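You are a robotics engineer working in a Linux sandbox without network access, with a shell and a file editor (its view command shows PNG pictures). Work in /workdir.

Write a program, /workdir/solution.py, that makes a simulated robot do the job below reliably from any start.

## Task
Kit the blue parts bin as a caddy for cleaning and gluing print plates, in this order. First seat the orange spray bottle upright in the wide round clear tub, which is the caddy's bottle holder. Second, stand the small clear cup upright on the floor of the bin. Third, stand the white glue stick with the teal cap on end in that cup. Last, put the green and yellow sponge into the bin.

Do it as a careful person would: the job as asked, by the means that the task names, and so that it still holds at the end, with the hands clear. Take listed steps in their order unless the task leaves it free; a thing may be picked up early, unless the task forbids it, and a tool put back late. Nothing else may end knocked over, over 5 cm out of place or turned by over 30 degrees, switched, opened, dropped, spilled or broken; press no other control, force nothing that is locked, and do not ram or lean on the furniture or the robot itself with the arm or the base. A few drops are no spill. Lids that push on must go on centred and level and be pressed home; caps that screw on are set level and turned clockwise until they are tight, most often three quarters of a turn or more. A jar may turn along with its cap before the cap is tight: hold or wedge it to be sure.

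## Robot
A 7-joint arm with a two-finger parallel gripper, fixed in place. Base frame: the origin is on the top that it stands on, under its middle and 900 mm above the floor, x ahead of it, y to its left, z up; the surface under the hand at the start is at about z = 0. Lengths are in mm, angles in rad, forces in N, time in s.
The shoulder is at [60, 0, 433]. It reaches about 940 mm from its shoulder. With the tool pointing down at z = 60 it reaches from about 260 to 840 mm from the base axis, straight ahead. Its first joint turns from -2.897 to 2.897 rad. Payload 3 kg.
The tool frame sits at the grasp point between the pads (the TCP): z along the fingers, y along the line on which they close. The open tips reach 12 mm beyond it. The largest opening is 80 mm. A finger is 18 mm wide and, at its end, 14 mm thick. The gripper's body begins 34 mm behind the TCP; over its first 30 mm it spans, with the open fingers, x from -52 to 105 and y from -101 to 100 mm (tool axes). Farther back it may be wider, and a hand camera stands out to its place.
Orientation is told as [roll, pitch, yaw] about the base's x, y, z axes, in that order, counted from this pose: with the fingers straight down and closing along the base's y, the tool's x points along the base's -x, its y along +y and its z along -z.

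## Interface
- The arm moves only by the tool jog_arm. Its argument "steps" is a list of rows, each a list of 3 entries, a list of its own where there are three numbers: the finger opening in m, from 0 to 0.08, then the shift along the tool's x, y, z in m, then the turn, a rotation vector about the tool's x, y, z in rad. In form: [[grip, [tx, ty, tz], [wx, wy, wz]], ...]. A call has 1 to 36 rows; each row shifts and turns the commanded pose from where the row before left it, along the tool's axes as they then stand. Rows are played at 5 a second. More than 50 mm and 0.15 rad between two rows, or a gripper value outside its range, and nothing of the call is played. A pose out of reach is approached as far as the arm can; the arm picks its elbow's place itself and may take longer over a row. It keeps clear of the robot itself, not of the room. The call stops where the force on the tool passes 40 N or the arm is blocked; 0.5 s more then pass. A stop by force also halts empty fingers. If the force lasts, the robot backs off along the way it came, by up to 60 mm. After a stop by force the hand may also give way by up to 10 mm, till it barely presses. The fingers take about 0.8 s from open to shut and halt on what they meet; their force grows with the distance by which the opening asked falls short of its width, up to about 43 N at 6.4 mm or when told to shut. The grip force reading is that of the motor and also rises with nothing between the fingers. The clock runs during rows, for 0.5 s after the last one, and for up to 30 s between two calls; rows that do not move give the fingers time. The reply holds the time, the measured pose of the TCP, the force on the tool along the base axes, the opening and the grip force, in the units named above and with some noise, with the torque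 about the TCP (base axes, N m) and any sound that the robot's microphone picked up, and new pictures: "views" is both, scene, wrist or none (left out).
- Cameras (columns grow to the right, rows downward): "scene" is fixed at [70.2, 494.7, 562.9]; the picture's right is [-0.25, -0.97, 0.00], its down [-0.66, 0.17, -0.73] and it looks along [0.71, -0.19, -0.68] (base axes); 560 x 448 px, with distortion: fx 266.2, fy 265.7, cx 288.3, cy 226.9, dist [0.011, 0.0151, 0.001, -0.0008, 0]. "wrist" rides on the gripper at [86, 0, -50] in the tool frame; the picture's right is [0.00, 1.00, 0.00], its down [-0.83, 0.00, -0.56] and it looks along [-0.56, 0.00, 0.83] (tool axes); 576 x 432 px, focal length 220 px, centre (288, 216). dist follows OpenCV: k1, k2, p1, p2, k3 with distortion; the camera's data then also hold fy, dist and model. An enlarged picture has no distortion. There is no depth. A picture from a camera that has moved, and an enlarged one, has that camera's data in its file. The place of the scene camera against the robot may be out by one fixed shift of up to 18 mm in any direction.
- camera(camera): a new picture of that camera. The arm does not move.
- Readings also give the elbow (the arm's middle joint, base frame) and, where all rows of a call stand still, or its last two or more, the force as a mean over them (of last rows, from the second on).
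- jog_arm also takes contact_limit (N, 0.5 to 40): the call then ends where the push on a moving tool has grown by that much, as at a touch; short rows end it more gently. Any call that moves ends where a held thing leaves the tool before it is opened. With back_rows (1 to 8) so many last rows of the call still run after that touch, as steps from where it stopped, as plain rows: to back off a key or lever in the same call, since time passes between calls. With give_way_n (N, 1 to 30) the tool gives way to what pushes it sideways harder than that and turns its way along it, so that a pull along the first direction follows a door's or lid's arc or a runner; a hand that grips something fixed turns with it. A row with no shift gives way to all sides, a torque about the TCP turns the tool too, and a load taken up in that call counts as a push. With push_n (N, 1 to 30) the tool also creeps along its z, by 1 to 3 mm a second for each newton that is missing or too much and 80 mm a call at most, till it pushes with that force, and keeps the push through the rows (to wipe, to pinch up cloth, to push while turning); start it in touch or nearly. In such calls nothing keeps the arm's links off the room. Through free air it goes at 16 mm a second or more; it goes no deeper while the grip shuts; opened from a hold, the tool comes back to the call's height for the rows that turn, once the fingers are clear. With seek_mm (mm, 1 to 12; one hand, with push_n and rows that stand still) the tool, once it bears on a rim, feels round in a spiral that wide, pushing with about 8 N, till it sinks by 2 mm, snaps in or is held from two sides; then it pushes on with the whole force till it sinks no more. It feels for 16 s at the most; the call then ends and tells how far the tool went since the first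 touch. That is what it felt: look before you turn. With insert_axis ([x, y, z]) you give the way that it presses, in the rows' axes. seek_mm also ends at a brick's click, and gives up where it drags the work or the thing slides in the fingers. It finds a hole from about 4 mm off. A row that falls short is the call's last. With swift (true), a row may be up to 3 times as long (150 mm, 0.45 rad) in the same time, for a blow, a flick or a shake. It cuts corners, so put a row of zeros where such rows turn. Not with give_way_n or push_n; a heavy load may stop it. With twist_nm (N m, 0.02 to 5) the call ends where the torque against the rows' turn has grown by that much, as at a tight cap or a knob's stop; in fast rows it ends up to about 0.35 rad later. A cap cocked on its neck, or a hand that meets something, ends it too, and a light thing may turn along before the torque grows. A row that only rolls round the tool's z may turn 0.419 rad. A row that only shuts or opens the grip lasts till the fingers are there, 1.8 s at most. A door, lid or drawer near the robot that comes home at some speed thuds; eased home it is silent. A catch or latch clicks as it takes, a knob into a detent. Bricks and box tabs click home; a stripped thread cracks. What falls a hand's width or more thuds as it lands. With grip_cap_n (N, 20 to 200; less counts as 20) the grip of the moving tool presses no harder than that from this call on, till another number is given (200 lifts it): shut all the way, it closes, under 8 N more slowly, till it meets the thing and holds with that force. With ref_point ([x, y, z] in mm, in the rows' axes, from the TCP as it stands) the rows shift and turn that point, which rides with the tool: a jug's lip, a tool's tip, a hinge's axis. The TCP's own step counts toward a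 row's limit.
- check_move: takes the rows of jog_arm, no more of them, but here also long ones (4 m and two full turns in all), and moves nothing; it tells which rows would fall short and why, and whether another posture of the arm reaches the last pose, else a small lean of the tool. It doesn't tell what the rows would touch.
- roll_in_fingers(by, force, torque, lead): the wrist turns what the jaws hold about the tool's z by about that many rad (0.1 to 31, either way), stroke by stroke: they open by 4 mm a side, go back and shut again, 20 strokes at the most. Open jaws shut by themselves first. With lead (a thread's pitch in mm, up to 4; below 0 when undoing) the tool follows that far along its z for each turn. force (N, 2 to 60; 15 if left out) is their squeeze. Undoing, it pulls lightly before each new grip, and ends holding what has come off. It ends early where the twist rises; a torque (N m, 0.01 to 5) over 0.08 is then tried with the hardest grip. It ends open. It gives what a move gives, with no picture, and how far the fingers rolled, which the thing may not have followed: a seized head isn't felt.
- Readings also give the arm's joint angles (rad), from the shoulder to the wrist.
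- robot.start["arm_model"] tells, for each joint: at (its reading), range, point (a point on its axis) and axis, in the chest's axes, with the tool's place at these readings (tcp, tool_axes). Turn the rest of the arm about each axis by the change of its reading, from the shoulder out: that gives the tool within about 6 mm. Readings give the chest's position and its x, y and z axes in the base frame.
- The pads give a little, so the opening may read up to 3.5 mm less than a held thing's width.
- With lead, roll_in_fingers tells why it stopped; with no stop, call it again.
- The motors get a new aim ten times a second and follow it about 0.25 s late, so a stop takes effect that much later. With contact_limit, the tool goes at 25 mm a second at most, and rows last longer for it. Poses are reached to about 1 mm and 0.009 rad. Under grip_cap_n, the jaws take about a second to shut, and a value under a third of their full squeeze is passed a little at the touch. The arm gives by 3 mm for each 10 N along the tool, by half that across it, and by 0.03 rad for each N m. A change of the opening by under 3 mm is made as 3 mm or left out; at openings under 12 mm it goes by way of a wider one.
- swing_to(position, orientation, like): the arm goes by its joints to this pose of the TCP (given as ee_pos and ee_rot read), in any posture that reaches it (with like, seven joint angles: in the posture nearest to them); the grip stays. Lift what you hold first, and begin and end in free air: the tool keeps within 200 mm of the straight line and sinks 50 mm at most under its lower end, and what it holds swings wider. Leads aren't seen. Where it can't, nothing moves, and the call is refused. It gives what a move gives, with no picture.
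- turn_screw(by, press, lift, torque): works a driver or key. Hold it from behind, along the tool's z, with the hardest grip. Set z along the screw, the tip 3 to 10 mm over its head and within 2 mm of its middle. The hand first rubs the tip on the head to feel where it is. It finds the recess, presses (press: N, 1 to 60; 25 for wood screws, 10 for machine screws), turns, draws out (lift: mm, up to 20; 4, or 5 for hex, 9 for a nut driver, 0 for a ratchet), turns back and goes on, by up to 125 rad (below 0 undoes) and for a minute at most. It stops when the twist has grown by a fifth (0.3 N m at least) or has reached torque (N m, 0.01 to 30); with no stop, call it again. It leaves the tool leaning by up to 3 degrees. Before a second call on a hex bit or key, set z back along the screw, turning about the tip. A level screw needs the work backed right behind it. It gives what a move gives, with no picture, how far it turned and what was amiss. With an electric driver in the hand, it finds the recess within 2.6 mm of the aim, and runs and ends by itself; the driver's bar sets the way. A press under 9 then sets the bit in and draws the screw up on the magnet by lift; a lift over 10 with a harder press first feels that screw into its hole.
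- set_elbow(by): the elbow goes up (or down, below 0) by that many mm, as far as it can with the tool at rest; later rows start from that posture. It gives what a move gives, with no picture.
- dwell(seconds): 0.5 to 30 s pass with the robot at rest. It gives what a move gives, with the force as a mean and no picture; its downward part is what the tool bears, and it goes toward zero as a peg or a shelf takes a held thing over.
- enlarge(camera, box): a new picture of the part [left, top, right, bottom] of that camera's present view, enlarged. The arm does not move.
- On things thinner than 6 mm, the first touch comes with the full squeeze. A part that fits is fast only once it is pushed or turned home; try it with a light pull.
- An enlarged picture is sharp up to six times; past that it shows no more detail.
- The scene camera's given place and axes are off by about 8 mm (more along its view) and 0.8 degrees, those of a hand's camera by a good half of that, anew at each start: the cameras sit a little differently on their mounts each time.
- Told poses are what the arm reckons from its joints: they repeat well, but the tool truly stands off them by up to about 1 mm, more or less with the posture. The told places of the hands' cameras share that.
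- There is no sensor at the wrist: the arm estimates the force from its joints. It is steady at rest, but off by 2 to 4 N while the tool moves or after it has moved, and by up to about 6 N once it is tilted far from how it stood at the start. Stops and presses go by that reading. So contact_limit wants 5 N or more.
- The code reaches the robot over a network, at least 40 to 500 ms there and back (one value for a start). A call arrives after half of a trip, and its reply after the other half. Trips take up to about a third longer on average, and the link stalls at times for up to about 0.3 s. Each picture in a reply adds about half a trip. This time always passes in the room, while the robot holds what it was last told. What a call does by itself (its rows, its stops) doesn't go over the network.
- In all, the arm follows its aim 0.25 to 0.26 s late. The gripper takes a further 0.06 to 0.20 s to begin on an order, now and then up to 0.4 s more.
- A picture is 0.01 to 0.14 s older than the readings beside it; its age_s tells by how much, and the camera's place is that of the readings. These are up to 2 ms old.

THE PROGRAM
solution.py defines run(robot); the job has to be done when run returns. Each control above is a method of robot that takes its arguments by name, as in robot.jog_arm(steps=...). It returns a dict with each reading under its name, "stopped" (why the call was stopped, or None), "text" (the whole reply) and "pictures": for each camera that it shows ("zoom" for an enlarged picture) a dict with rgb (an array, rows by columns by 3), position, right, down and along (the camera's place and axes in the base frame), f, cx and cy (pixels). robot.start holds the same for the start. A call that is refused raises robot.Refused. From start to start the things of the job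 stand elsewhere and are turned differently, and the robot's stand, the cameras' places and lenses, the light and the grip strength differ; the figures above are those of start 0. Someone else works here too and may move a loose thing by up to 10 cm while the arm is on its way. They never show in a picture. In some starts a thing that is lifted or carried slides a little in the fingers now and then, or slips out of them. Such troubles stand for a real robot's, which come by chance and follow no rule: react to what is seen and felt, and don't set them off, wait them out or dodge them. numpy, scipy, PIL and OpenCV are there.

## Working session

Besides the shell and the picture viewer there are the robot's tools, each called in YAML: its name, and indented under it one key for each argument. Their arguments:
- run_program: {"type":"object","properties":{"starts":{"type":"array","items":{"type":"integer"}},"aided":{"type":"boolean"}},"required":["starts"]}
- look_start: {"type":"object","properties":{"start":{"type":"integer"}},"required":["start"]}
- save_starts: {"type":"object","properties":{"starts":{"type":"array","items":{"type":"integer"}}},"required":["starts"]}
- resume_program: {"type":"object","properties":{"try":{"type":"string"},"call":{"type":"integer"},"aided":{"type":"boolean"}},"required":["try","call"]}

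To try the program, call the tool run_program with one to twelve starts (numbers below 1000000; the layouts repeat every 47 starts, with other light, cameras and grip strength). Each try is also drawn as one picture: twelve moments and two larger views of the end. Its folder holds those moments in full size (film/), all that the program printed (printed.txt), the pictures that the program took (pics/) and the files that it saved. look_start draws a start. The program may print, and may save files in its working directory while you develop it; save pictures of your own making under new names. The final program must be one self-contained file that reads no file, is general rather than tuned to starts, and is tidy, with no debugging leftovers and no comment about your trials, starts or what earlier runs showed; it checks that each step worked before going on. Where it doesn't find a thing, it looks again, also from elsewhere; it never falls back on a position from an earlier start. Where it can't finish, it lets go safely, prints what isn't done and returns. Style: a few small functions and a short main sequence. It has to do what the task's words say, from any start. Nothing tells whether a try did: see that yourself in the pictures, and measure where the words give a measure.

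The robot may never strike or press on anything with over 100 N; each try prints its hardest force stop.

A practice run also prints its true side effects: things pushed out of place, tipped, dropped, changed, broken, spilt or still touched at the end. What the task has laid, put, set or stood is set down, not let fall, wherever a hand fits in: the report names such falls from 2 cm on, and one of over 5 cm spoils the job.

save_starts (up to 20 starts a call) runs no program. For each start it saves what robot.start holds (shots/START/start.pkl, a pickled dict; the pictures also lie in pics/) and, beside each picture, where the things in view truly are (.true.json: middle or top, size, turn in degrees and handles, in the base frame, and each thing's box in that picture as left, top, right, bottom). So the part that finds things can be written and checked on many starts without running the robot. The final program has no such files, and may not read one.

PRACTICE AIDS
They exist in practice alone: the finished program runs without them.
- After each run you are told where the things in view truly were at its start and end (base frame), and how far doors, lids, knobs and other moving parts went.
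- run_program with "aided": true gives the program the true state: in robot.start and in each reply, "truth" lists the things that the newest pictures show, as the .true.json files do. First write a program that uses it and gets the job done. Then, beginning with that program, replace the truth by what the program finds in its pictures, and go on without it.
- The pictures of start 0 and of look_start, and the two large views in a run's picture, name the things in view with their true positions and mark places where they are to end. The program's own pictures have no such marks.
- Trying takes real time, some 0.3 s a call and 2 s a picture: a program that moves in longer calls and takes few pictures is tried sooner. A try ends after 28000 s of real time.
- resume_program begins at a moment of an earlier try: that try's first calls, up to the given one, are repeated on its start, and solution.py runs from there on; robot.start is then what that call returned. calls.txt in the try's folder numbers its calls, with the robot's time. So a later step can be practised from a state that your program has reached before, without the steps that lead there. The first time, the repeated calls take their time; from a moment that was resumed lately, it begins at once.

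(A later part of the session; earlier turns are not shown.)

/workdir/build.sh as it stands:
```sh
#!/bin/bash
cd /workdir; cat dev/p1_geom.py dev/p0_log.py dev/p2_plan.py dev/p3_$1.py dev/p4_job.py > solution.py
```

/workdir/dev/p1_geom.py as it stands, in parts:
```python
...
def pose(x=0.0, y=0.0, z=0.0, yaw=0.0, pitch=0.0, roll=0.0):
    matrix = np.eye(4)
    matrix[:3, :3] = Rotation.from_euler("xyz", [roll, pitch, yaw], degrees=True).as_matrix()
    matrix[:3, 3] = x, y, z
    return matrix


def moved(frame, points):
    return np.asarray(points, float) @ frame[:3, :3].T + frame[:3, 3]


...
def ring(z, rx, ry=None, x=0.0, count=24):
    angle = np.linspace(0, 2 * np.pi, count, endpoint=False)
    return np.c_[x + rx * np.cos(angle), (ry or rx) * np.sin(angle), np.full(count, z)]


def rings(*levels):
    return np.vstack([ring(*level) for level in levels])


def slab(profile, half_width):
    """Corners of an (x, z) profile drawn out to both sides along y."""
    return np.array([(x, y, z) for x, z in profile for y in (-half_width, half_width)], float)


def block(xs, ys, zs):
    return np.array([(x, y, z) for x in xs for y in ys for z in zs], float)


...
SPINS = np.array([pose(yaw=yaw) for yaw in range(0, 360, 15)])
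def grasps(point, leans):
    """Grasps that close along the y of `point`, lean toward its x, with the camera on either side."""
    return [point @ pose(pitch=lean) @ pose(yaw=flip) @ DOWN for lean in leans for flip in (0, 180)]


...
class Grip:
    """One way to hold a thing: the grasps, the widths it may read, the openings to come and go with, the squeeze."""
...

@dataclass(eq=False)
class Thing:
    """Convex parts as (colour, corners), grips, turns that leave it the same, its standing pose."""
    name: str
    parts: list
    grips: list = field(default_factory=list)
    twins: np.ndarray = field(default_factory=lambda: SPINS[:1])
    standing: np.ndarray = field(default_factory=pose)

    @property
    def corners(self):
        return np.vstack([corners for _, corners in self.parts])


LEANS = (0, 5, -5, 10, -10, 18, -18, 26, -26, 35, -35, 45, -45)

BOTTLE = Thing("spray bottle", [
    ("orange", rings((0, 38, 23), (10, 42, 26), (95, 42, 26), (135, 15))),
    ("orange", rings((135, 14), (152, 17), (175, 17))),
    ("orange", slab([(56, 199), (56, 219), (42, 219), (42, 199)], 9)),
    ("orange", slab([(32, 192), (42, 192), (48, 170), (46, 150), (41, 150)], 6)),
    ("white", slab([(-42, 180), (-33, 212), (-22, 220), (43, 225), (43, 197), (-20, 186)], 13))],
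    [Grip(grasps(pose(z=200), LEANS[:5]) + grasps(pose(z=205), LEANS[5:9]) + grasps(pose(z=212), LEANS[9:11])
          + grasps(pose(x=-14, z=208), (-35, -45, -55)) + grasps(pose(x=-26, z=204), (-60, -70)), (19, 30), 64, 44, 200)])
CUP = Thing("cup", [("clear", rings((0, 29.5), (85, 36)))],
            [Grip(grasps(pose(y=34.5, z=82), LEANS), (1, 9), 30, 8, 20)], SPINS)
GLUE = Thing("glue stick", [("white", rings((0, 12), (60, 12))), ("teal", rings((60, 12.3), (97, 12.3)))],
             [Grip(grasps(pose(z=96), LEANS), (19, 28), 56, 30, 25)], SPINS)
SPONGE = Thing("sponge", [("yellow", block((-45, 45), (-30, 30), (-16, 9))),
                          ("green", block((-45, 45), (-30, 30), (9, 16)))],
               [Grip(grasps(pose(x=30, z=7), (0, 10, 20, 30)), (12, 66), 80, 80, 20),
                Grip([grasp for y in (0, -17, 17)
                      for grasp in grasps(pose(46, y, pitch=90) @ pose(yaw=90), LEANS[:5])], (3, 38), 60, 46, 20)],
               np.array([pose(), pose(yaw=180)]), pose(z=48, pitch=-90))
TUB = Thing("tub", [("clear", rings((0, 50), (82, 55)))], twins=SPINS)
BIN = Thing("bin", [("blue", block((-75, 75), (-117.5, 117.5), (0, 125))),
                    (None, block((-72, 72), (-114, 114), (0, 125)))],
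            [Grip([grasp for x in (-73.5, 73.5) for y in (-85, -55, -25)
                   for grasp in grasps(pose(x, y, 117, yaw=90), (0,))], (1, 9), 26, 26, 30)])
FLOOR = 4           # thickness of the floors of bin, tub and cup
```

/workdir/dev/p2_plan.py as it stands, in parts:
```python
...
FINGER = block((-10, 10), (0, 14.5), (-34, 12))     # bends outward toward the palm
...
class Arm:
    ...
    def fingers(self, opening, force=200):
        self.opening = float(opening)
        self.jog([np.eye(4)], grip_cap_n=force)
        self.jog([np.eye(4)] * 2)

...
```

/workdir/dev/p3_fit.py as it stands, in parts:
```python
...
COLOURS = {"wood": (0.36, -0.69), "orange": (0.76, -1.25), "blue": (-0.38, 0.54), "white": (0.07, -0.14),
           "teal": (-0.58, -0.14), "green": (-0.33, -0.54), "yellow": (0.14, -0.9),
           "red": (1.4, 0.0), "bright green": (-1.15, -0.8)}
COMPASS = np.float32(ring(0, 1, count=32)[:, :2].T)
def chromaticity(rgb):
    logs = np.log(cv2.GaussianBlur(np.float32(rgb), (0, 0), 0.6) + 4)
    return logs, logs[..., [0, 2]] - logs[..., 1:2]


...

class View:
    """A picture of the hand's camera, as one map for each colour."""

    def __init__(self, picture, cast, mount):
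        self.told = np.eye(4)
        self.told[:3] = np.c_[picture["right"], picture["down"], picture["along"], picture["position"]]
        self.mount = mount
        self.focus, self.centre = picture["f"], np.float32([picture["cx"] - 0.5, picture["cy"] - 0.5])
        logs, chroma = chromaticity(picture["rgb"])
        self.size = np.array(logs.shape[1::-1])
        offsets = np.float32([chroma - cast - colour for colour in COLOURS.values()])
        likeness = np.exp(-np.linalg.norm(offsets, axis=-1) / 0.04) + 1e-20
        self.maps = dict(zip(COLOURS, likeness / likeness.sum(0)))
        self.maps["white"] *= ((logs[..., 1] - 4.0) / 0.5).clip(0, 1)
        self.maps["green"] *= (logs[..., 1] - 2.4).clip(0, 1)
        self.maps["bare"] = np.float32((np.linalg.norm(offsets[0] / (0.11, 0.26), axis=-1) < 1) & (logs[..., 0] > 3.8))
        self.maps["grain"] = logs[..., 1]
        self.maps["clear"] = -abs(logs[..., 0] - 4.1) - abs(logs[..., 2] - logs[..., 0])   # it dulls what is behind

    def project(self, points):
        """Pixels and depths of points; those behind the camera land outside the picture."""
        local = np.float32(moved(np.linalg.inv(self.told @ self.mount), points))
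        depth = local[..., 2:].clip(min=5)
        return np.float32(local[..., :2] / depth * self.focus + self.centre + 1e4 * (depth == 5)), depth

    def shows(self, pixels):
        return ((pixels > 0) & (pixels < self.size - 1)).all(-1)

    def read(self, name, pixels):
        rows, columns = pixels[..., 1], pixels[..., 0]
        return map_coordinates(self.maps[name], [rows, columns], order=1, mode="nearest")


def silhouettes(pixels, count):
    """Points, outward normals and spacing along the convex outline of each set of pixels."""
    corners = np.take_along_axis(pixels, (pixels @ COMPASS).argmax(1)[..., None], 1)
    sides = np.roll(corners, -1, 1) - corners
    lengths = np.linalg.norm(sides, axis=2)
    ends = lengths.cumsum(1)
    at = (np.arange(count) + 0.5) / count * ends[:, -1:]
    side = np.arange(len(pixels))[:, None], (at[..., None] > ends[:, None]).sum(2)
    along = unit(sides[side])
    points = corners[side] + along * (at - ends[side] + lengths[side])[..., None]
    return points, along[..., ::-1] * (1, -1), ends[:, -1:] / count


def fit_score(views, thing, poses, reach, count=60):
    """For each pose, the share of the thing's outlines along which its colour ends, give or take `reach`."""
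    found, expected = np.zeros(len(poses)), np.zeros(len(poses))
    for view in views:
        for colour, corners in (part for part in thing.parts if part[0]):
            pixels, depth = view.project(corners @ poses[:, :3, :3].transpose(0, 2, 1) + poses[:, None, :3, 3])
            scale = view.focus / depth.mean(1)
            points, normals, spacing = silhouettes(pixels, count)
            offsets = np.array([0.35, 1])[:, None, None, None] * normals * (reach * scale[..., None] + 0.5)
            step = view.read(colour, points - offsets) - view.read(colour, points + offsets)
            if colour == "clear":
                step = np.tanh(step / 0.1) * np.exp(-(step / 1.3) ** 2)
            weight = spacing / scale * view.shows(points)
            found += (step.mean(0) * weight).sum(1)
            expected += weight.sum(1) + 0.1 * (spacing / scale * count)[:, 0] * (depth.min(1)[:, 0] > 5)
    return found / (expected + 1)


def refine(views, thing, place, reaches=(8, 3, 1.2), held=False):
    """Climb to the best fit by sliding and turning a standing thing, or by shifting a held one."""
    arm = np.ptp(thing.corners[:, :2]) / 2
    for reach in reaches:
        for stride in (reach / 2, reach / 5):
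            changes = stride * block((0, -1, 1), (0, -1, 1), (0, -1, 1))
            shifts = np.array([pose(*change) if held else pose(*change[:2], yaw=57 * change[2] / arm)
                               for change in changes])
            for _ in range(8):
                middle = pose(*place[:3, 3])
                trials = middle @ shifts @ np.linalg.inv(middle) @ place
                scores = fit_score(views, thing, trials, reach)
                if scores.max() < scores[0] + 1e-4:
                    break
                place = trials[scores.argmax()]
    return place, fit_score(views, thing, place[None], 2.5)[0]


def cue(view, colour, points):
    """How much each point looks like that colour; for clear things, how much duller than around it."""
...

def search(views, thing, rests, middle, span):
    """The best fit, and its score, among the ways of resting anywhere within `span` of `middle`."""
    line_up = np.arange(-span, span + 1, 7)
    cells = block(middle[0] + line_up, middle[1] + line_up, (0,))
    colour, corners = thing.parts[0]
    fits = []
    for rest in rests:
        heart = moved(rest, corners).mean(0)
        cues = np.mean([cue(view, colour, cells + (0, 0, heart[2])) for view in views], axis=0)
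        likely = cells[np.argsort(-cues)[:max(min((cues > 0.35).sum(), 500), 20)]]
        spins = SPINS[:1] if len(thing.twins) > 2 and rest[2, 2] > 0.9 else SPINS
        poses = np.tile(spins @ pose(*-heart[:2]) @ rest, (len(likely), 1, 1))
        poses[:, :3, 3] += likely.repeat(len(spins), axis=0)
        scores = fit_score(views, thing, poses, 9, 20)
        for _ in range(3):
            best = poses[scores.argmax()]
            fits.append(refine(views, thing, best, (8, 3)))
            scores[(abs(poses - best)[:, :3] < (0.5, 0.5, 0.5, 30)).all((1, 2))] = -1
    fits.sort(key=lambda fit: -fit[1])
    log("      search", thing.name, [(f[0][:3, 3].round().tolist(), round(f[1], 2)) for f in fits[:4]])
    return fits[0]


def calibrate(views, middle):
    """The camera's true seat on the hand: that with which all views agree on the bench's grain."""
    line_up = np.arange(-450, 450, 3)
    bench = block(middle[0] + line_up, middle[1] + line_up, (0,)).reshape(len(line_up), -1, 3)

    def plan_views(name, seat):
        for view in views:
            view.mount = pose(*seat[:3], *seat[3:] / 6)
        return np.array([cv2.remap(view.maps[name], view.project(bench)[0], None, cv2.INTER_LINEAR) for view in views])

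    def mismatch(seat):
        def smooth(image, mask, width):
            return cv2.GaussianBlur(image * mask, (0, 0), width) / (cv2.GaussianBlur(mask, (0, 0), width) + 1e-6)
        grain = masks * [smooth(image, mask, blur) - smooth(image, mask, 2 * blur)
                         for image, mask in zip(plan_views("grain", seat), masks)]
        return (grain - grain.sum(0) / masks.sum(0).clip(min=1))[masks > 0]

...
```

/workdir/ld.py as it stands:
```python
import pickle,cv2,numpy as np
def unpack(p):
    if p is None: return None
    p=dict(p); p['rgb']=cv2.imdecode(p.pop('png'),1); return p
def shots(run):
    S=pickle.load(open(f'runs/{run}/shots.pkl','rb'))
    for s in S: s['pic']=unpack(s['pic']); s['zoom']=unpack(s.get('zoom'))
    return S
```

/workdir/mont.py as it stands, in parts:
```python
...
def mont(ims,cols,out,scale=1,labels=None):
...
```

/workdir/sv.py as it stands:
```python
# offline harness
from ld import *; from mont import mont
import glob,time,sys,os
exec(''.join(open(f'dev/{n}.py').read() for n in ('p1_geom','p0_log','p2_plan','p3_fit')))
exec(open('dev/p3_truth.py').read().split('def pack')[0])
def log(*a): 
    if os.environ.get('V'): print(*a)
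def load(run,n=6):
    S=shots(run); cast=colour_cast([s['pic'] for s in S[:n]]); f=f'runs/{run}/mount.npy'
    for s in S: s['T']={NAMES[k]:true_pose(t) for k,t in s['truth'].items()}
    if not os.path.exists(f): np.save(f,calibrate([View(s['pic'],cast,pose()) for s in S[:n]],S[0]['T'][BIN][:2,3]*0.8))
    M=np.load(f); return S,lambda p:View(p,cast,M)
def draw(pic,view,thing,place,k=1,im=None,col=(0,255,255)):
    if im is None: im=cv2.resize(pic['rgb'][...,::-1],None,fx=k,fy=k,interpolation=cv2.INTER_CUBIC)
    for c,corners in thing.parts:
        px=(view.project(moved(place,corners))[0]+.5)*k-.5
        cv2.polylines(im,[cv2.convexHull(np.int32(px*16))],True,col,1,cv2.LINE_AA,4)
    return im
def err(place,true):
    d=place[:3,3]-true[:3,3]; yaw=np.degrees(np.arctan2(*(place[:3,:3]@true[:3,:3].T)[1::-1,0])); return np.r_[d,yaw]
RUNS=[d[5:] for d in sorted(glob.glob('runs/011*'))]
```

View /workdir/v.png

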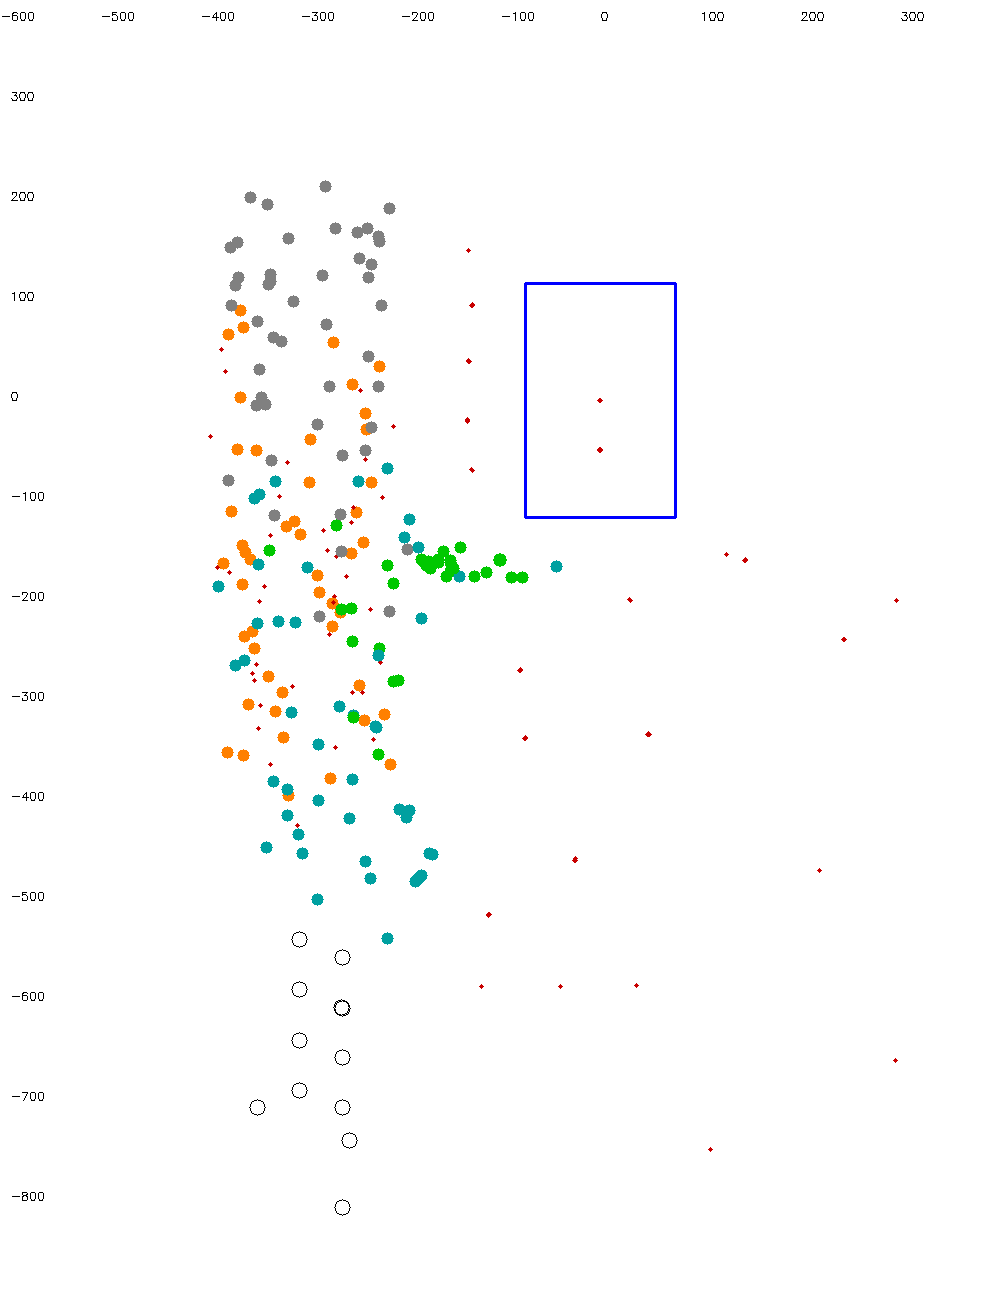

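```bash
cd /workdir && python3 - <<'E'
s=open('dev/p1_geom.py').read()
a=s.index('@dataclass(eq=False)'); 
s=s[:a]+'''@dataclass(eq=False)
class Thing:
    """Convex parts as (colour, corners), with the telling one first and no colour for those not looked at;
    grips; the turns that leave its shape the same; its poses at rest, with the one it is set down in first."""
    name: str
    parts: list
    grips: list = field(default_factory=list)
    twins: np.ndarray = field(default_factory=lambda: SPINS[:1])
    rests: list = field(default_factory=lambda: [pose()])

    @property
    def corners(self):
        return np.vstack([corners for _, corners in self.parts])


LEANS = (0, 5, -5, 10, -10, 18, -18, 26, -26, 35, -35, 45, -45)

BOTTLE = Thing("spray bottle", [
    ("orange", rings((0, 38, 23), (10, 42, 26), (95, 42, 26), (135, 15))),
    ("white", slab([(-42, 180), (-33, 212), (-22, 220), (43, 225), (43, 197), (-20, 186)], 13)),
    ("orange", slab([(56, 199), (56, 219), (42, 219), (42, 199)], 9)),
    (None, rings((135, 14), (152, 17), (175, 17))),
    (None, slab([(32, 192), (42, 192), (48, 170), (46, 150), (41, 150)], 6))],
    [Grip(grasps(pose(z=200), LEANS[:5]) + grasps(pose(z=205), LEANS[5:9]) + grasps(pose(z=212), LEANS[9:11])
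          + grasps(pose(x=-14, z=208), (-35, -45, -55)) + grasps(pose(x=-26, z=204), (-60, -70)), (19, 30), 64, 44, 200)],
    rests=[pose(), pose(z=26, roll=90), pose(z=26, roll=-90)])
CUP = Thing("cup", [("clear", rings((0, 29.5), (85, 36)))],
            [Grip(grasps(pose(y=34.5, z=82), LEANS), (1, 9), 30, 8, 20)], SPINS,
            [pose(), pose(z=29.5, pitch=85.6)])
GLUE = Thing("glue stick", [("teal", rings((60, 12.3), (97, 12.3))), ("white", rings((0, 12), (60, 12)))],
             [Grip(grasps(pose(z=96), LEANS), (19, 28), 56, 30, 25)], SPINS,
             [pose(), pose(z=12, pitch=90)])
SPONGE = Thing("sponge", [("yellow", block((-45, 45), (-30, 30), (-16, 9))),
                          ("green", block((-45, 45), (-30, 30), (9, 16)))],
               [Grip(grasps(pose(x=30, z=7), (0, 10, 20, 30)), (12, 66), 80, 80, 20),
                Grip([grasp for y in (0, -17, 17)
                      for grasp in grasps(pose(46, y, pitch=90) @ pose(yaw=90), LEANS[:5])], (3, 38), 60, 46, 20)],
               np.array([pose(yaw=yaw, roll=roll) for yaw in (0, 180) for roll in (0, 180)]),
               [pose(z=48, pitch=-90), pose(z=17), pose(z=17, roll=180), pose(z=32, roll=90)])
TUB = Thing("tub", [("clear", rings((0, 50), (82, 55)))], twins=SPINS)
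'''+s[s.index('BIN = Thing("bin"'):]
open('dev/p1_geom.py','w').write(s)
s=open('dev/p3_fit.py').read()
a=s.index('def fit_score'); b=s.index('def refine')
s=s[:a]+'''def fit_score(views, thing, poses, reach, count=60):
    """For each pose, the share of the thing's visible outlines along which its colours end, give or take `reach`."""
    found, expected = np.zeros(len(poses)), np.zeros(len(poses))
    for view in views:
        shapes = [(colour, *view.project(corners @ poses[:, :3, :3].transpose(0, 2, 1) + poses[:, None, :3, 3]))
                  for colour, corners in thing.parts if colour]
        for colour, pixels, depth in shapes:
            scale = view.focus / depth.mean(1)
            points, normals, spacing = silhouettes(pixels, count)
            offsets = np.array([0.35, 1])[:, None, None, None] * normals * (reach * scale[..., None] + 0.5)
            step = view.read(colour, points - offsets) - view.read(colour, points + offsets)
            if colour == "clear":
                step = np.tanh(step / 0.1) * np.exp(-(step / 1.3) ** 2)
            weight = spacing / scale * view.shows(points)
            for other_colour, other, other_depth in (shape for shape in shapes if shape[1] is not pixels):
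                depth_inside = ((other @ COMPASS).max(1, keepdims=True) - points @ COMPASS).min(2) / scale
                hides = (other_colour == colour) | (other_depth.mean(1) < depth.mean(1))
                weight *= 1 - hides * (depth_inside / 2 + 0.5).clip(0, 1)
            found += (step.mean(0) * weight).sum(1)
            expected += weight.sum(1) + 0.05 * count * (spacing / scale)[:, 0] * (depth.min(1)[:, 0] > 5)
    return found / (expected + 1)


'''+s[b:]
a=s.index('def search'); b=s.index('def calibrate')
s=s[:a]+'''def search(views, thing, rests, middle, span):
    """The best fit, and its score, among the ways of resting anywhere within `span` of `middle`."""
    line_up = np.arange(-span, span + 1, 5)
    cells = block(middle[0] + line_up, middle[1] + line_up, (0,))
    colour, corners = thing.parts[0]
    fits = []
    for rest in rests:
        heart = moved(rest, corners).mean(0)
        cues = np.mean([cue(view, colour, cells + (0, 0, heart[2])) for view in views], axis=0)
        cues = cv2.GaussianBlur(cues.reshape(len(line_up), -1), (0, 0), np.ptp(corners[:, 1]) / 20)
        peaks = np.flatnonzero(cues == cv2.dilate(cues, np.ones((5, 5))))
        likely = cells[peaks[np.argsort(-cues.flat[peaks])[:10]]]
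        likely = (likely[:, None] + block((0, -12, 12), (0, -12, 12), (0,))).reshape(-1, 3)
        spins = SPINS[:1] if thing.twins is SPINS and rest[2, 2] > 0.9 else SPINS
        poses = np.tile(spins @ pose(*-heart[:2]) @ rest, (len(likely), 1, 1))
        poses[:, :3, 3] += likely.repeat(len(spins), axis=0)
        scores = fit_score(views, thing, poses, 10, 20)
        for _ in range(3):
            best = poses[scores.argmax()]
            fits.append(refine(views, thing, best, (8, 3)))
            scores[(abs(poses - best)[:, :3] < (0.5, 0.5, 0.5, 30)).all((1, 2))] = -1
    fits.sort(key=lambda fit: -fit[1])
    log("      search", thing.name, [(f[0][:3, 3].round().tolist(), round(f[1], 2)) for f in fits[:4]])
    global FITS; FITS = fits
    return fits[0]


'''+s[b:]
open('dev/p3_fit.py','w').write(s)
E
cat > t2.py <<'E'
from sv import *
import sv
np.set_printoptions(suppress=True,precision=1,linewidth=200)
def centre(th,p): return moved(p,th.corners).mean(0)
for r in RUNS:
    S,V=load(r); vs=[V(s['pic']) for s in S[:6]]; zs=[V(s['zoom']) for s in S[3:6]]; T=S[5]['T']; out=[]
    p,sc=search(vs[:1],BIN,[pose()],(400,0),700); out.append(f"bin {err(p,T[BIN])[[0,1,3]].round()} {sc:.2f}")
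    for th in (BOTTLE,CUP,GLUE,SPONGE):
        t=time.time(); p,sc=search(vs,th,th.rests,T[BIN][:2,3]*0.7,600); e=err(p,T[th]); 
        nxt=max([s for q,s in sv.FITS if np.linalg.norm(centre(th,q)-centre(th,p))>50],default=0)
        out.append(f"{th.name[:5]} {e[:3] if th in (CUP,GLUE) else e} {sc:.2f}/{sv.FITS[1][1]:.2f}/{nxt:.2f} {time.time()-t:.0f}s")
    print(r[9:],' | '.join(out))
E
python3 t2.py
```

```text
10 bin [ 98.  14. 117.] 0.11 | spray [ 0.1 -1.4  0.   2.7] 0.35/0.28/0.14 4s | cup [-2.2  0.9  0. ] 0.67/0.40/0.40 1s | glue  [0.5 0.6 0. ] 0.29/0.18/0.18 1s | spong [-424.6 -419.4    1.  -108.2] 0.00/0.00/0.00 2s
14 bin [105.  -8. 179.] 0.12 | spray [ 0.9 -5.9  0.  -9.6] 0.23/0.22/0.15 4s | cup [ 1.6 -1.   0. ] 0.71/0.47/0.47 1s | glue  [ 0.4 -0.   0. ] 0.45/0.19/0.19 1s | spong [-384.5  350.    32.   -90. ] 0.00/0.00/0.00 2s
21 bin [105. -13. 178.] 0.17 | spray [-0.3  0.7  0.   0.9] 0.23/0.23/0.10 4s | cup [-285.1 -156.3   29.5] 0.55/0.52/0.42 1s | glue  [ 2.  -0.1  0. ] 0.52/0.17/0.17 1s | spong [-514.5  478.    32.    90. ] 0.00/0.00/0.00 2s
22 bin [ 75.  -2. 102.] 0.15 | spray [ 1.  -0.4  0.   1.8] 0.30/0.30/0.12 5s | cup [0.4 0.8 0. ] 0.77/0.37/0.37 1s | glue  [0.  0.9 0. ] 0.47/0.21/0.21 1s | spong [ 700.1  352.6   16.  -166.8] 0.07/0.06/0.06 2s
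24 bin [ -49.   34. -180.] 0.49 | spray [-2.8  1.1  0.   7.1] 0.19/0.16/0.16 4s | cup [-417.3   64.5   29.5] 0.51/0.49/0.37 1s | glue  [ 0.2 -1.8  0. ] 0.28/0.12/0.12 1s | spong [-555.9  598.6   32.   -90. ] 0.00/0.00/0.00 2s
27 bin [114. 110. 178.] 0.18 | spray [ 2.2 -0.7  0.   1.6] 0.27/0.27/0.13 5s | cup [1.5 0.7 0. ] 0.72/0.39/0.24 1s | glue  [1.6 0.8 0. ] 0.32/0.00/0.00 1s | spong [570.8 364.9   1.   75.1] 0.09/0.09/0.06 3s
30 bin [108.  12.  54.] 0.13 | spray [-1.4 -1.   0.   1. ] 0.21/0.17/0.09 4s | cup [2.7 1.9 0. ] 0.64/0.45/0.45 1s | glue  [2.1 1.5 0. ] 0.43/0.29/0.29 1s | spong [ 551.1  292.8   16.  -173. ] 0.07/0.07/0.03 2s
35 bin [133. -15. 175.] 0.15 | spray [ 1.4 -3.2  0.  -0.6] 0.31/0.31/0.15 4s | cup [ 3.5 -2.7  0. ] 0.57/0.40/0.32 1s | glue  [0.8 0.2 0. ] 0.53/0.28/0.28 1s | spong [-542.6 -346.4    1.   129.5] 0.00/0.00/0.00 2s
38 bin [ 39. -53.  90.] 0.32 | spray [-0.5 -2.3  0.  -7.6] 0.16/0.13/0.09 5s | cup [-0.4 -1.8  0. ] 0.75/0.44/0.44 1s | glue  [ 0.6 -2.   0. ] 0.48/0.29/0.29 1s | spong [-488.5   67.    32.   -90. ] 0.00/0.00/0.00 2s
42 bin [ 74.  67. 179.] 0.13 | spray [  -3.6   -2.5    0.  -168.9] 0.21/0.20/0.17 5s | cup [446.8  82.3  29.5] 0.47/0.43/0.36 1s | glue  [0.9 1.3 0. ] 0.47/0.23/0.23 1s | spong [-452.6 -653.9   32.   -90. ] 0.00/0.00/0.00 2s
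45 bin [  64.   16. -177.] 0.13 | spray [ 5.8 -0.2  0.  13.6] 0.26/0.26/0.12 5s | cup [2.1 1.7 0. ] 0.76/0.43/0.28 1s | glue  [1.6 2.  0. ] 0.43/0.06/0.06 1s | spong [ 696.9  174.4   16.  -173.9] 0.09/0.07/0.06 2s
6 bin [ 96.  -4. 178.] 0.12 | spray [0.8 0.7 0.  0.4] 0.23/0.21/0.14 5s | cup [0.1 2.7 0. ] 0.57/0.41/0.41 1s | glue  [0.2 2.  0. ] 0.58/0.19/0.19 1s | spong [-554.   -20.1   16.   109. ] 0.08/0.04/0.00 2s
```

```bash
cd /workdir && cat >> sv.py <<'E'
PAL={"wood":(60,110,140),"orange":(0,128,255),"blue":(255,0,0),"white":(255,255,255),"teal":(200,200,0),"green":(0,130,0),"yellow":(0,255,255),"red":(0,0,255),"bright green":(0,255,0)}
def paint(v): return np.uint8(sum(v.maps[k][...,None]*np.array(c) for k,c in PAL.items() if k in v.maps).clip(0,255))
E
cat > t4.py <<'E'
from sv import *
ims=[]
for r,i in (('011_start38',1),('011_start24',2),('011_start42',2)):
    S,V=load(r); s=S[i]; v=V(s['pic']); ims+= [s['pic']['rgb'][...,::-1],paint(v)]
    s=[s for s in S if s['tag']=='hover spray bottle'][0]; ims.append(paint(V(s['zoom'])))
mont(ims,3,'v.png')
E
python3 t4.py
```

```text
(no output)
```

View /workdir/v.png

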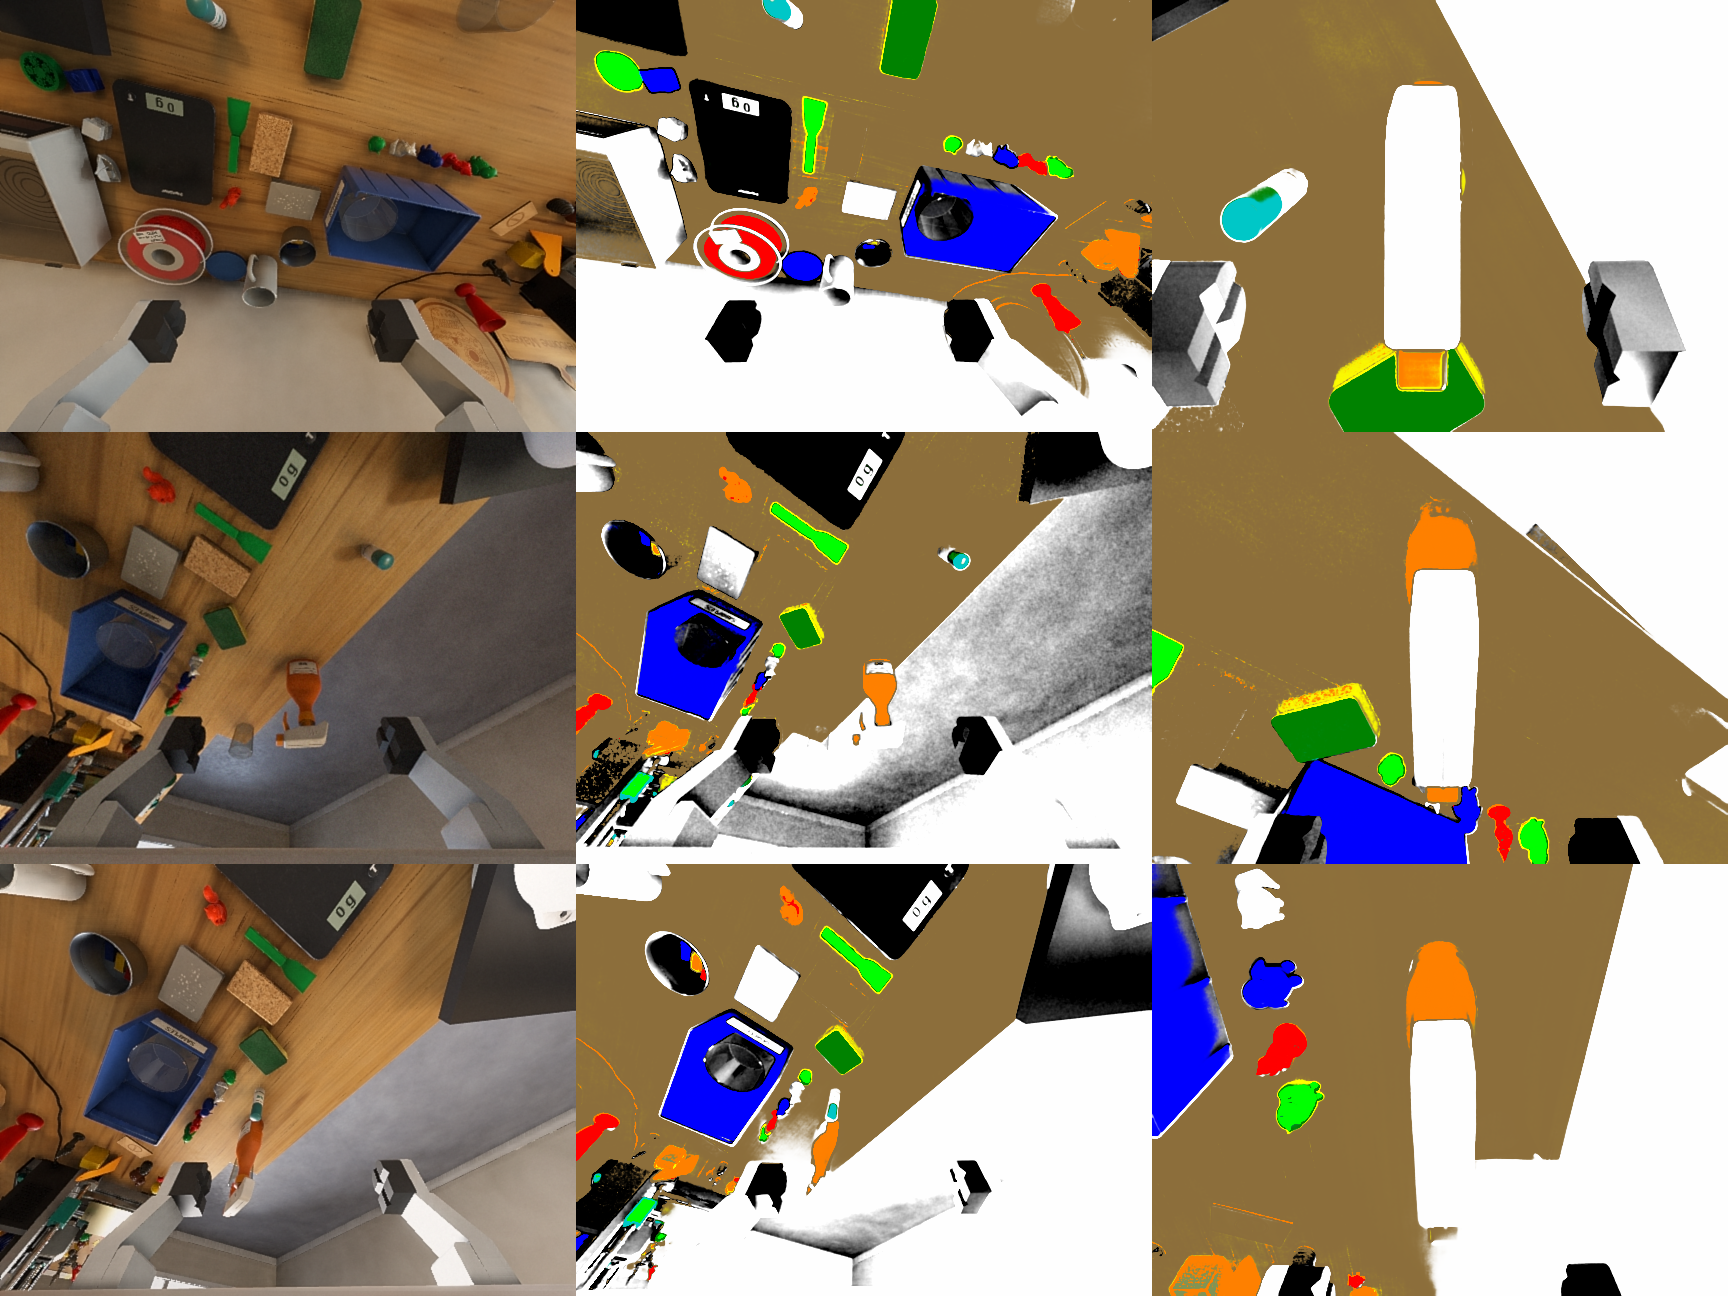

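```bash
cd /workdir && python3 - <<'E'
s=open('dev/p3_fit.py').read()
a=s.index('class View'); b=s.index('def silhouettes')
s=s[:a]+'''class View:
    """A picture of the hand's camera, as one map for each colour; `fingers` are corners of what blocks it."""

    def __init__(self, picture, fingers, cast, mount):
        self.told = np.eye(4)
        self.told[:3] = np.c_[picture["right"], picture["down"], picture["along"], picture["position"]]
        self.mount = mount
        self.focus, self.centre = picture["f"], np.float32([picture["cx"] - 0.5, picture["cy"] - 0.5])
        logs, chroma = chromaticity(picture["rgb"])
        red, green, blue = logs.transpose(2, 0, 1)
        offsets = np.float32([chroma - cast - colour for colour in COLOURS.values()])
        likeness = np.exp(-np.linalg.norm(offsets, axis=-1) / 0.04) + 1e-20
        self.maps = dict(zip(COLOURS, likeness / likeness.sum(0)))
        self.maps["white"] *= ((green - 4.0) / 0.5).clip(0, 1)
        self.maps["green"] *= (green - 2.4).clip(0, 1)
        self.maps["bare"] = np.float32((np.linalg.norm(offsets[0] / (0.11, 0.26), axis=-1) < 1) & (red > 3.8))
        self.maps["light"] = green
        self.maps["clear"] = -abs(red - 4.1) - abs(blue - red)      # clear plastic dulls what is behind it
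        self.maps["shown"] = np.pad(np.ones_like(green)[2:-2, 2:-2], 2)
        for corners in fingers:
            cv2.fillConvexPoly(self.maps["shown"], cv2.convexHull(np.int32(self.project(corners)[0])), 0)

    def project(self, points):
        """Pixels and depths of points; those behind the camera land outside the picture."""
        local = np.float32(moved(np.linalg.inv(self.told @ self.mount), points))
        depth = local[..., 2:].clip(min=5)
        return np.float32(local[..., :2] / depth * self.focus + self.centre + 1e4 * (depth == 5)), depth

    def read(self, name, pixels):
        return map_coordinates(self.maps[name], [pixels[..., 1], pixels[..., 0]], order=1, mode="nearest")

    def border(self, colour, inside, outside):
        """From -1 to 1: how well a patch of that colour ends between each pair of pixels."""
        within, beyond = self.read(colour, inside), self.read(colour, outside)
        if colour == "clear":
            return np.tanh((within - beyond) / 0.1) * np.exp(-((within - beyond) / 1.3) ** 2)
        if colour == "white":
            beyond *= 1 - np.tanh(abs(self.read("light", inside) - self.read("light", outside)) / 0.3)
        return within - beyond


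'''+s[b:]
s=s.replace('''            step = view.read(colour, points - offsets) - view.read(colour, points + offsets)
            if colour == "clear":
                step = np.tanh(step / 0.1) * np.exp(-(step / 1.3) ** 2)
            weight = spacing / scale * view.shows(points)
''','''            step = view.border(colour, points - offsets, points + offsets)
            weight = spacing / scale * view.read("shown", points)
''')
a=s.index('def cue'); b=s.index('def calibrate')
s=s[:a]+'''def cue(view, thing, points):
    """How much each point looks like the thing: in colour or, if it is clear, duller than what is around."""
    pixels = view.project(points)[0]
    if thing.parts[0][0] == "clear":
        value = np.median([view.border("clear", pixels, view.project(points + offset)[0])
                           for offset in ring(0, 62, count=8)], axis=0)
    else:
        value = sum(view.read(colour, pixels) for colour in {part[0] for part in thing.parts} - {None, "white"})
    return (value - 0.2) * view.read("shown", pixels)


def search(views, thing, rests, middle, span):
    """The best fit, and its score, among the ways of resting anywhere within `span` of `middle`."""
    line_up = np.arange(-span, span + 1, 5)
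    cells = block(middle[0] + line_up, middle[1] + line_up, (0,))
    corners = thing.parts[0][1]
    reach = max(np.ptp(corners[:, 1]) / 9, 9)
    fits = []
    for rest in rests:
        heart = moved(rest, corners).mean(0)
        cues = np.mean([cue(view, thing, cells + (0, 0, heart[2])) for view in views], axis=0)
        cues = cv2.GaussianBlur(cues.reshape(len(line_up), -1), (0, 0), reach / 4)
        peaks = np.flatnonzero(cues == cv2.dilate(cues, np.ones((5, 5))))
        likely = cells[peaks[np.argsort(-cues.flat[peaks])[:10]]]
        likely = (likely[:, None] + 1.3 * reach * block((0, -1, 1), (0, -1, 1), (0,))).reshape(-1, 3)
        spins = SPINS[:1] if thing.twins is SPINS and rest[2, 2] > 0.9 else SPINS
        poses = np.tile(spins @ pose(*-heart[:2]) @ rest, (len(likely), 1, 1))
        poses[:, :3, 3] += likely.repeat(len(spins), axis=0)
        scores = fit_score(views, thing, poses, reach, 20)
        for _ in range(4):
            best = poses[scores.argmax()]
            fits.append(refine(views, thing, best, (reach, reach / 3)))
            scores[(abs(poses - best)[:, :3] < (0.5, 0.5, 0.5, 30)).all((1, 2))] = -1
    fits.sort(key=lambda fit: -fit[1])
    log("      search", thing.name, [(f[0][:3, 3].round().tolist(), round(f[1], 2)) for f in fits[:4]])
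    global FITS; FITS = fits
    return fits[0]


'''+s[b:]
s=s.replace('plan_views("grain"','plan_views("light"')
s=s.replace("return np.array([cv2.remap(view.maps[name], view","return np.array([cv2.remap(view.maps[name], view")
open('dev/p3_fit.py','w').write(s)
s=open('sv.py').read()
s=s.replace("    for s in S: s['T']=","    for s in S:\n        for k in ('pic','zoom'):\n            if s[k]: s[k]['fingers']=fingers(s['tool'],s['width'])\n    for s in S: s['T']=")
s=s.replace("View(s['pic'],cast,pose())","View(s['pic'],s['pic']['fingers'],cast,pose())").replace("View(p,cast,M)","View(p,p['fingers'],cast,M)")
s=s.replace("def load(","""def fingers(tool,width):
    finger=np.vstack([FINGER,block((-12,12),(6,28),(-40,-22))])+(0,width/2,0)
    return [moved(tool,finger*(1,side,1)) for side in (1,-1)]
def load(""")
s=s.replace("for k,c in PAL.items() if k in v.maps).clip(0,255))","for k,c in PAL.items() if k in v.maps).clip(0,255)*(0.5+0.5*v.maps['shown'][...,None]))")
open('sv.py','w').write(s)
E
sed -i 's/search(vs\[:1\],BIN,\[pose()\],(400,0),700)/search(vs[:3],BIN,[pose()],(400,0),700)/' t2.py; python3 t2.py; python3 t4.py
```

```text
10 bin [  -5.   -1. -180.] 0.33 | spray [-0.1 -1.5  0.   2.8] 0.38/0.38/0.14 6s | cup [-2.2  0.7  0. ] 0.67/0.40/0.40 1s | glue  [0.5 0.3 0. ] 0.30/0.22/0.22 2s | spong [  0.   -0.4   1.  179.7] 0.55/0.55/0.00 3s
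14 bin [ -4.  -2. 179.] 0.30 | spray [-0.9 -4.2  0.  -1. ] 0.37/0.37/0.14 5s | cup [ 1.8 -0.9  0. ] 0.72/0.48/0.48 1s | glue  [0.8 0.4 0. ] 0.47/0.47/0.22 1s | spong [  0.1  -1.6   1.  179.2] 0.61/0.61/0.00 3s
21 bin [ 41. -53.  91.] 0.24 | spray [-0.   0.7  0.   0.7] 0.28/0.28/0.12 5s | cup [-285.1 -156.3   29.5] 0.55/0.47/0.43 1s | glue  [ 1.8 -0.3  0. ] 0.56/0.21/0.19 2s | spong [ 2.3 -1.2  1.  -1.5] 0.52/0.52/0.00 3s
22 bin [  -3.   -1. -180.] 0.30 | spray [ 1.2 -0.   0.   1.9] 0.37/0.37/0.18 6s | cup [0.4 0.3 0. ] 0.77/0.33/0.33 1s | glue  [-0.4  1.   0. ] 0.51/0.29/0.29 1s | spong [  0.6  -0.2   1.  179.8] 0.56/0.56/0.06 3s
24 bin [ -5.   4. 177.] 0.19 | spray [-2.5  1.3  0.   4. ] 0.25/0.25/0.18 5s | cup [-330.5   75.9   29.5] 0.51/0.51/0.32 1s | glue  [ 0.2 -1.4  0. ] 0.27/0.19/0.19 1s | spong [-1.4 -2.6  1.  -0.7] 0.55/0.55/0.00 3s
27 bin [  3.   3. 178.] 0.14 | spray [ 2.1 -0.4  0.  -2. ] 0.31/0.31/0.17 5s | cup [1.4 1.  0. ] 0.72/0.39/0.32 1s | glue  [1.6 0.6 0. ] 0.32/0.07/0.07 1s | spong [ 1.8 -0.4  1.  -1.9] 0.52/0.52/0.00 3s
30 bin [ -8.  -8. 177.] 0.22 | spray [-1.6 -1.   0.   1. ] 0.28/0.27/0.13 6s | cup [2.3 1.6 0. ] 0.64/0.46/0.46 1s | glue  [2.1 1.1 0. ] 0.45/0.45/0.37 1s | spong [   1.8   -0.3    1.  -179.8] 0.50/0.50/0.07 3s
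35 bin [ -3.  -5. 178.] 0.30 | spray [ 1.5 -3.2  0.  -0.9] 0.37/0.37/0.17 6s | cup [ 3.  -2.7  0. ] 0.63/0.43/0.23 1s | glue  [ 0.9 -0.4  0. ] 0.56/0.25/0.25 1s | spong [ 1.5 -1.1  1.   1.3] 0.55/0.55/0.00 3s
38 bin [ 36. -49.  90.] 0.25 | spray [ 790.1 -435.9   26.    -7.7] 0.23/0.22/0.22 7s | cup [-0.4 -1.5  0. ] 0.75/0.46/0.44 1s | glue  [-0.  -1.6  0. ] 0.52/0.35/0.35 2s | spong [-0.  -3.5  1.   1.6] 0.52/0.52/0.00 3s
42 bin [   2.    6. -179.] 0.23 | spray [-1.7 -2.1  0.   1.5] 0.30/0.30/0.20 7s | cup [474.4  33.3  29.5] 0.44/0.43/0.29 1s | glue  [0.7 1.6 0. ] 0.51/0.27/0.27 2s | spong [ 0.8 -1.2  1.  -0.3] 0.55/0.55/0.00 3s
45 bin [ -1.  -2. 180.] 0.27 | spray [  0.9  -0.6   0.  -10.5] 0.33/0.33/0.23 7s | cup [2.5 1.9 0. ] 0.76/0.43/0.28 1s | glue  [1.4 1.4 0. ] 0.45/0.45/0.12 1s | spong [  3.2  -0.5   1.  179.7] 0.35/0.35/0.00 3s
6 bin [178.   0. 179.] 0.08 | spray [ 0.1  0.5  0.  -0.1] 0.31/0.31/0.24 6s | cup [0.2 3.  0. ] 0.61/0.40/0.40 1s | glue  [-0.2  2.   0. ] 0.60/0.60/0.24 1s | spong [-0.2  1.1  1.   0.9] 0.57/0.57/0.00 3s
```

```bash
cd /workdir && cat > t4.py <<'E'
from sv import *
ims=[]
def crop(im,v,th,T,k,size=(440,330)):
    px=v.project(moved(T,th.corners))[0]; c=(px.min(0)+px.max(0))/2; w=max(np.ptp(px[:,0])*1.25,np.ptp(px[:,1])*1.6); k=size[0]/w
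    M=np.float32([[k,0,size[0]/2-k*c[0]],[0,k,size[1]/2-k*c[1]]]); o=cv2.warpAffine(im,M,size,flags=cv2.INTER_CUBIC)
    for col,corners in th.parts:
        if col: cv2.polylines(o,[cv2.convexHull(np.int32((v.project(moved(T,corners))[0]@M[:,:2].T+M[:,2])*16))],True,(255,0,255),1,cv2.LINE_AA,4)
    return o
if __name__=='__main__':
  for r,th,ii in (('011_start38',BIN,(1,2)),('011_start21',BIN,(0,1)),('011_start38',BOTTLE,(0,2)),('011_start21',BOTTLE,(2,3))):
    S,V=load(r)
    for i in ii:
        s=S[i]; v=V(s['pic']); T=S[5]['T'][th]
        ims+= [crop(s['pic']['rgb'][...,::-1],v,th,T,1),crop(paint(v),v,th,T,1)]
  mont(ims,4,'v.png')
E
python3 t4.py
```

```text
(no output)
```

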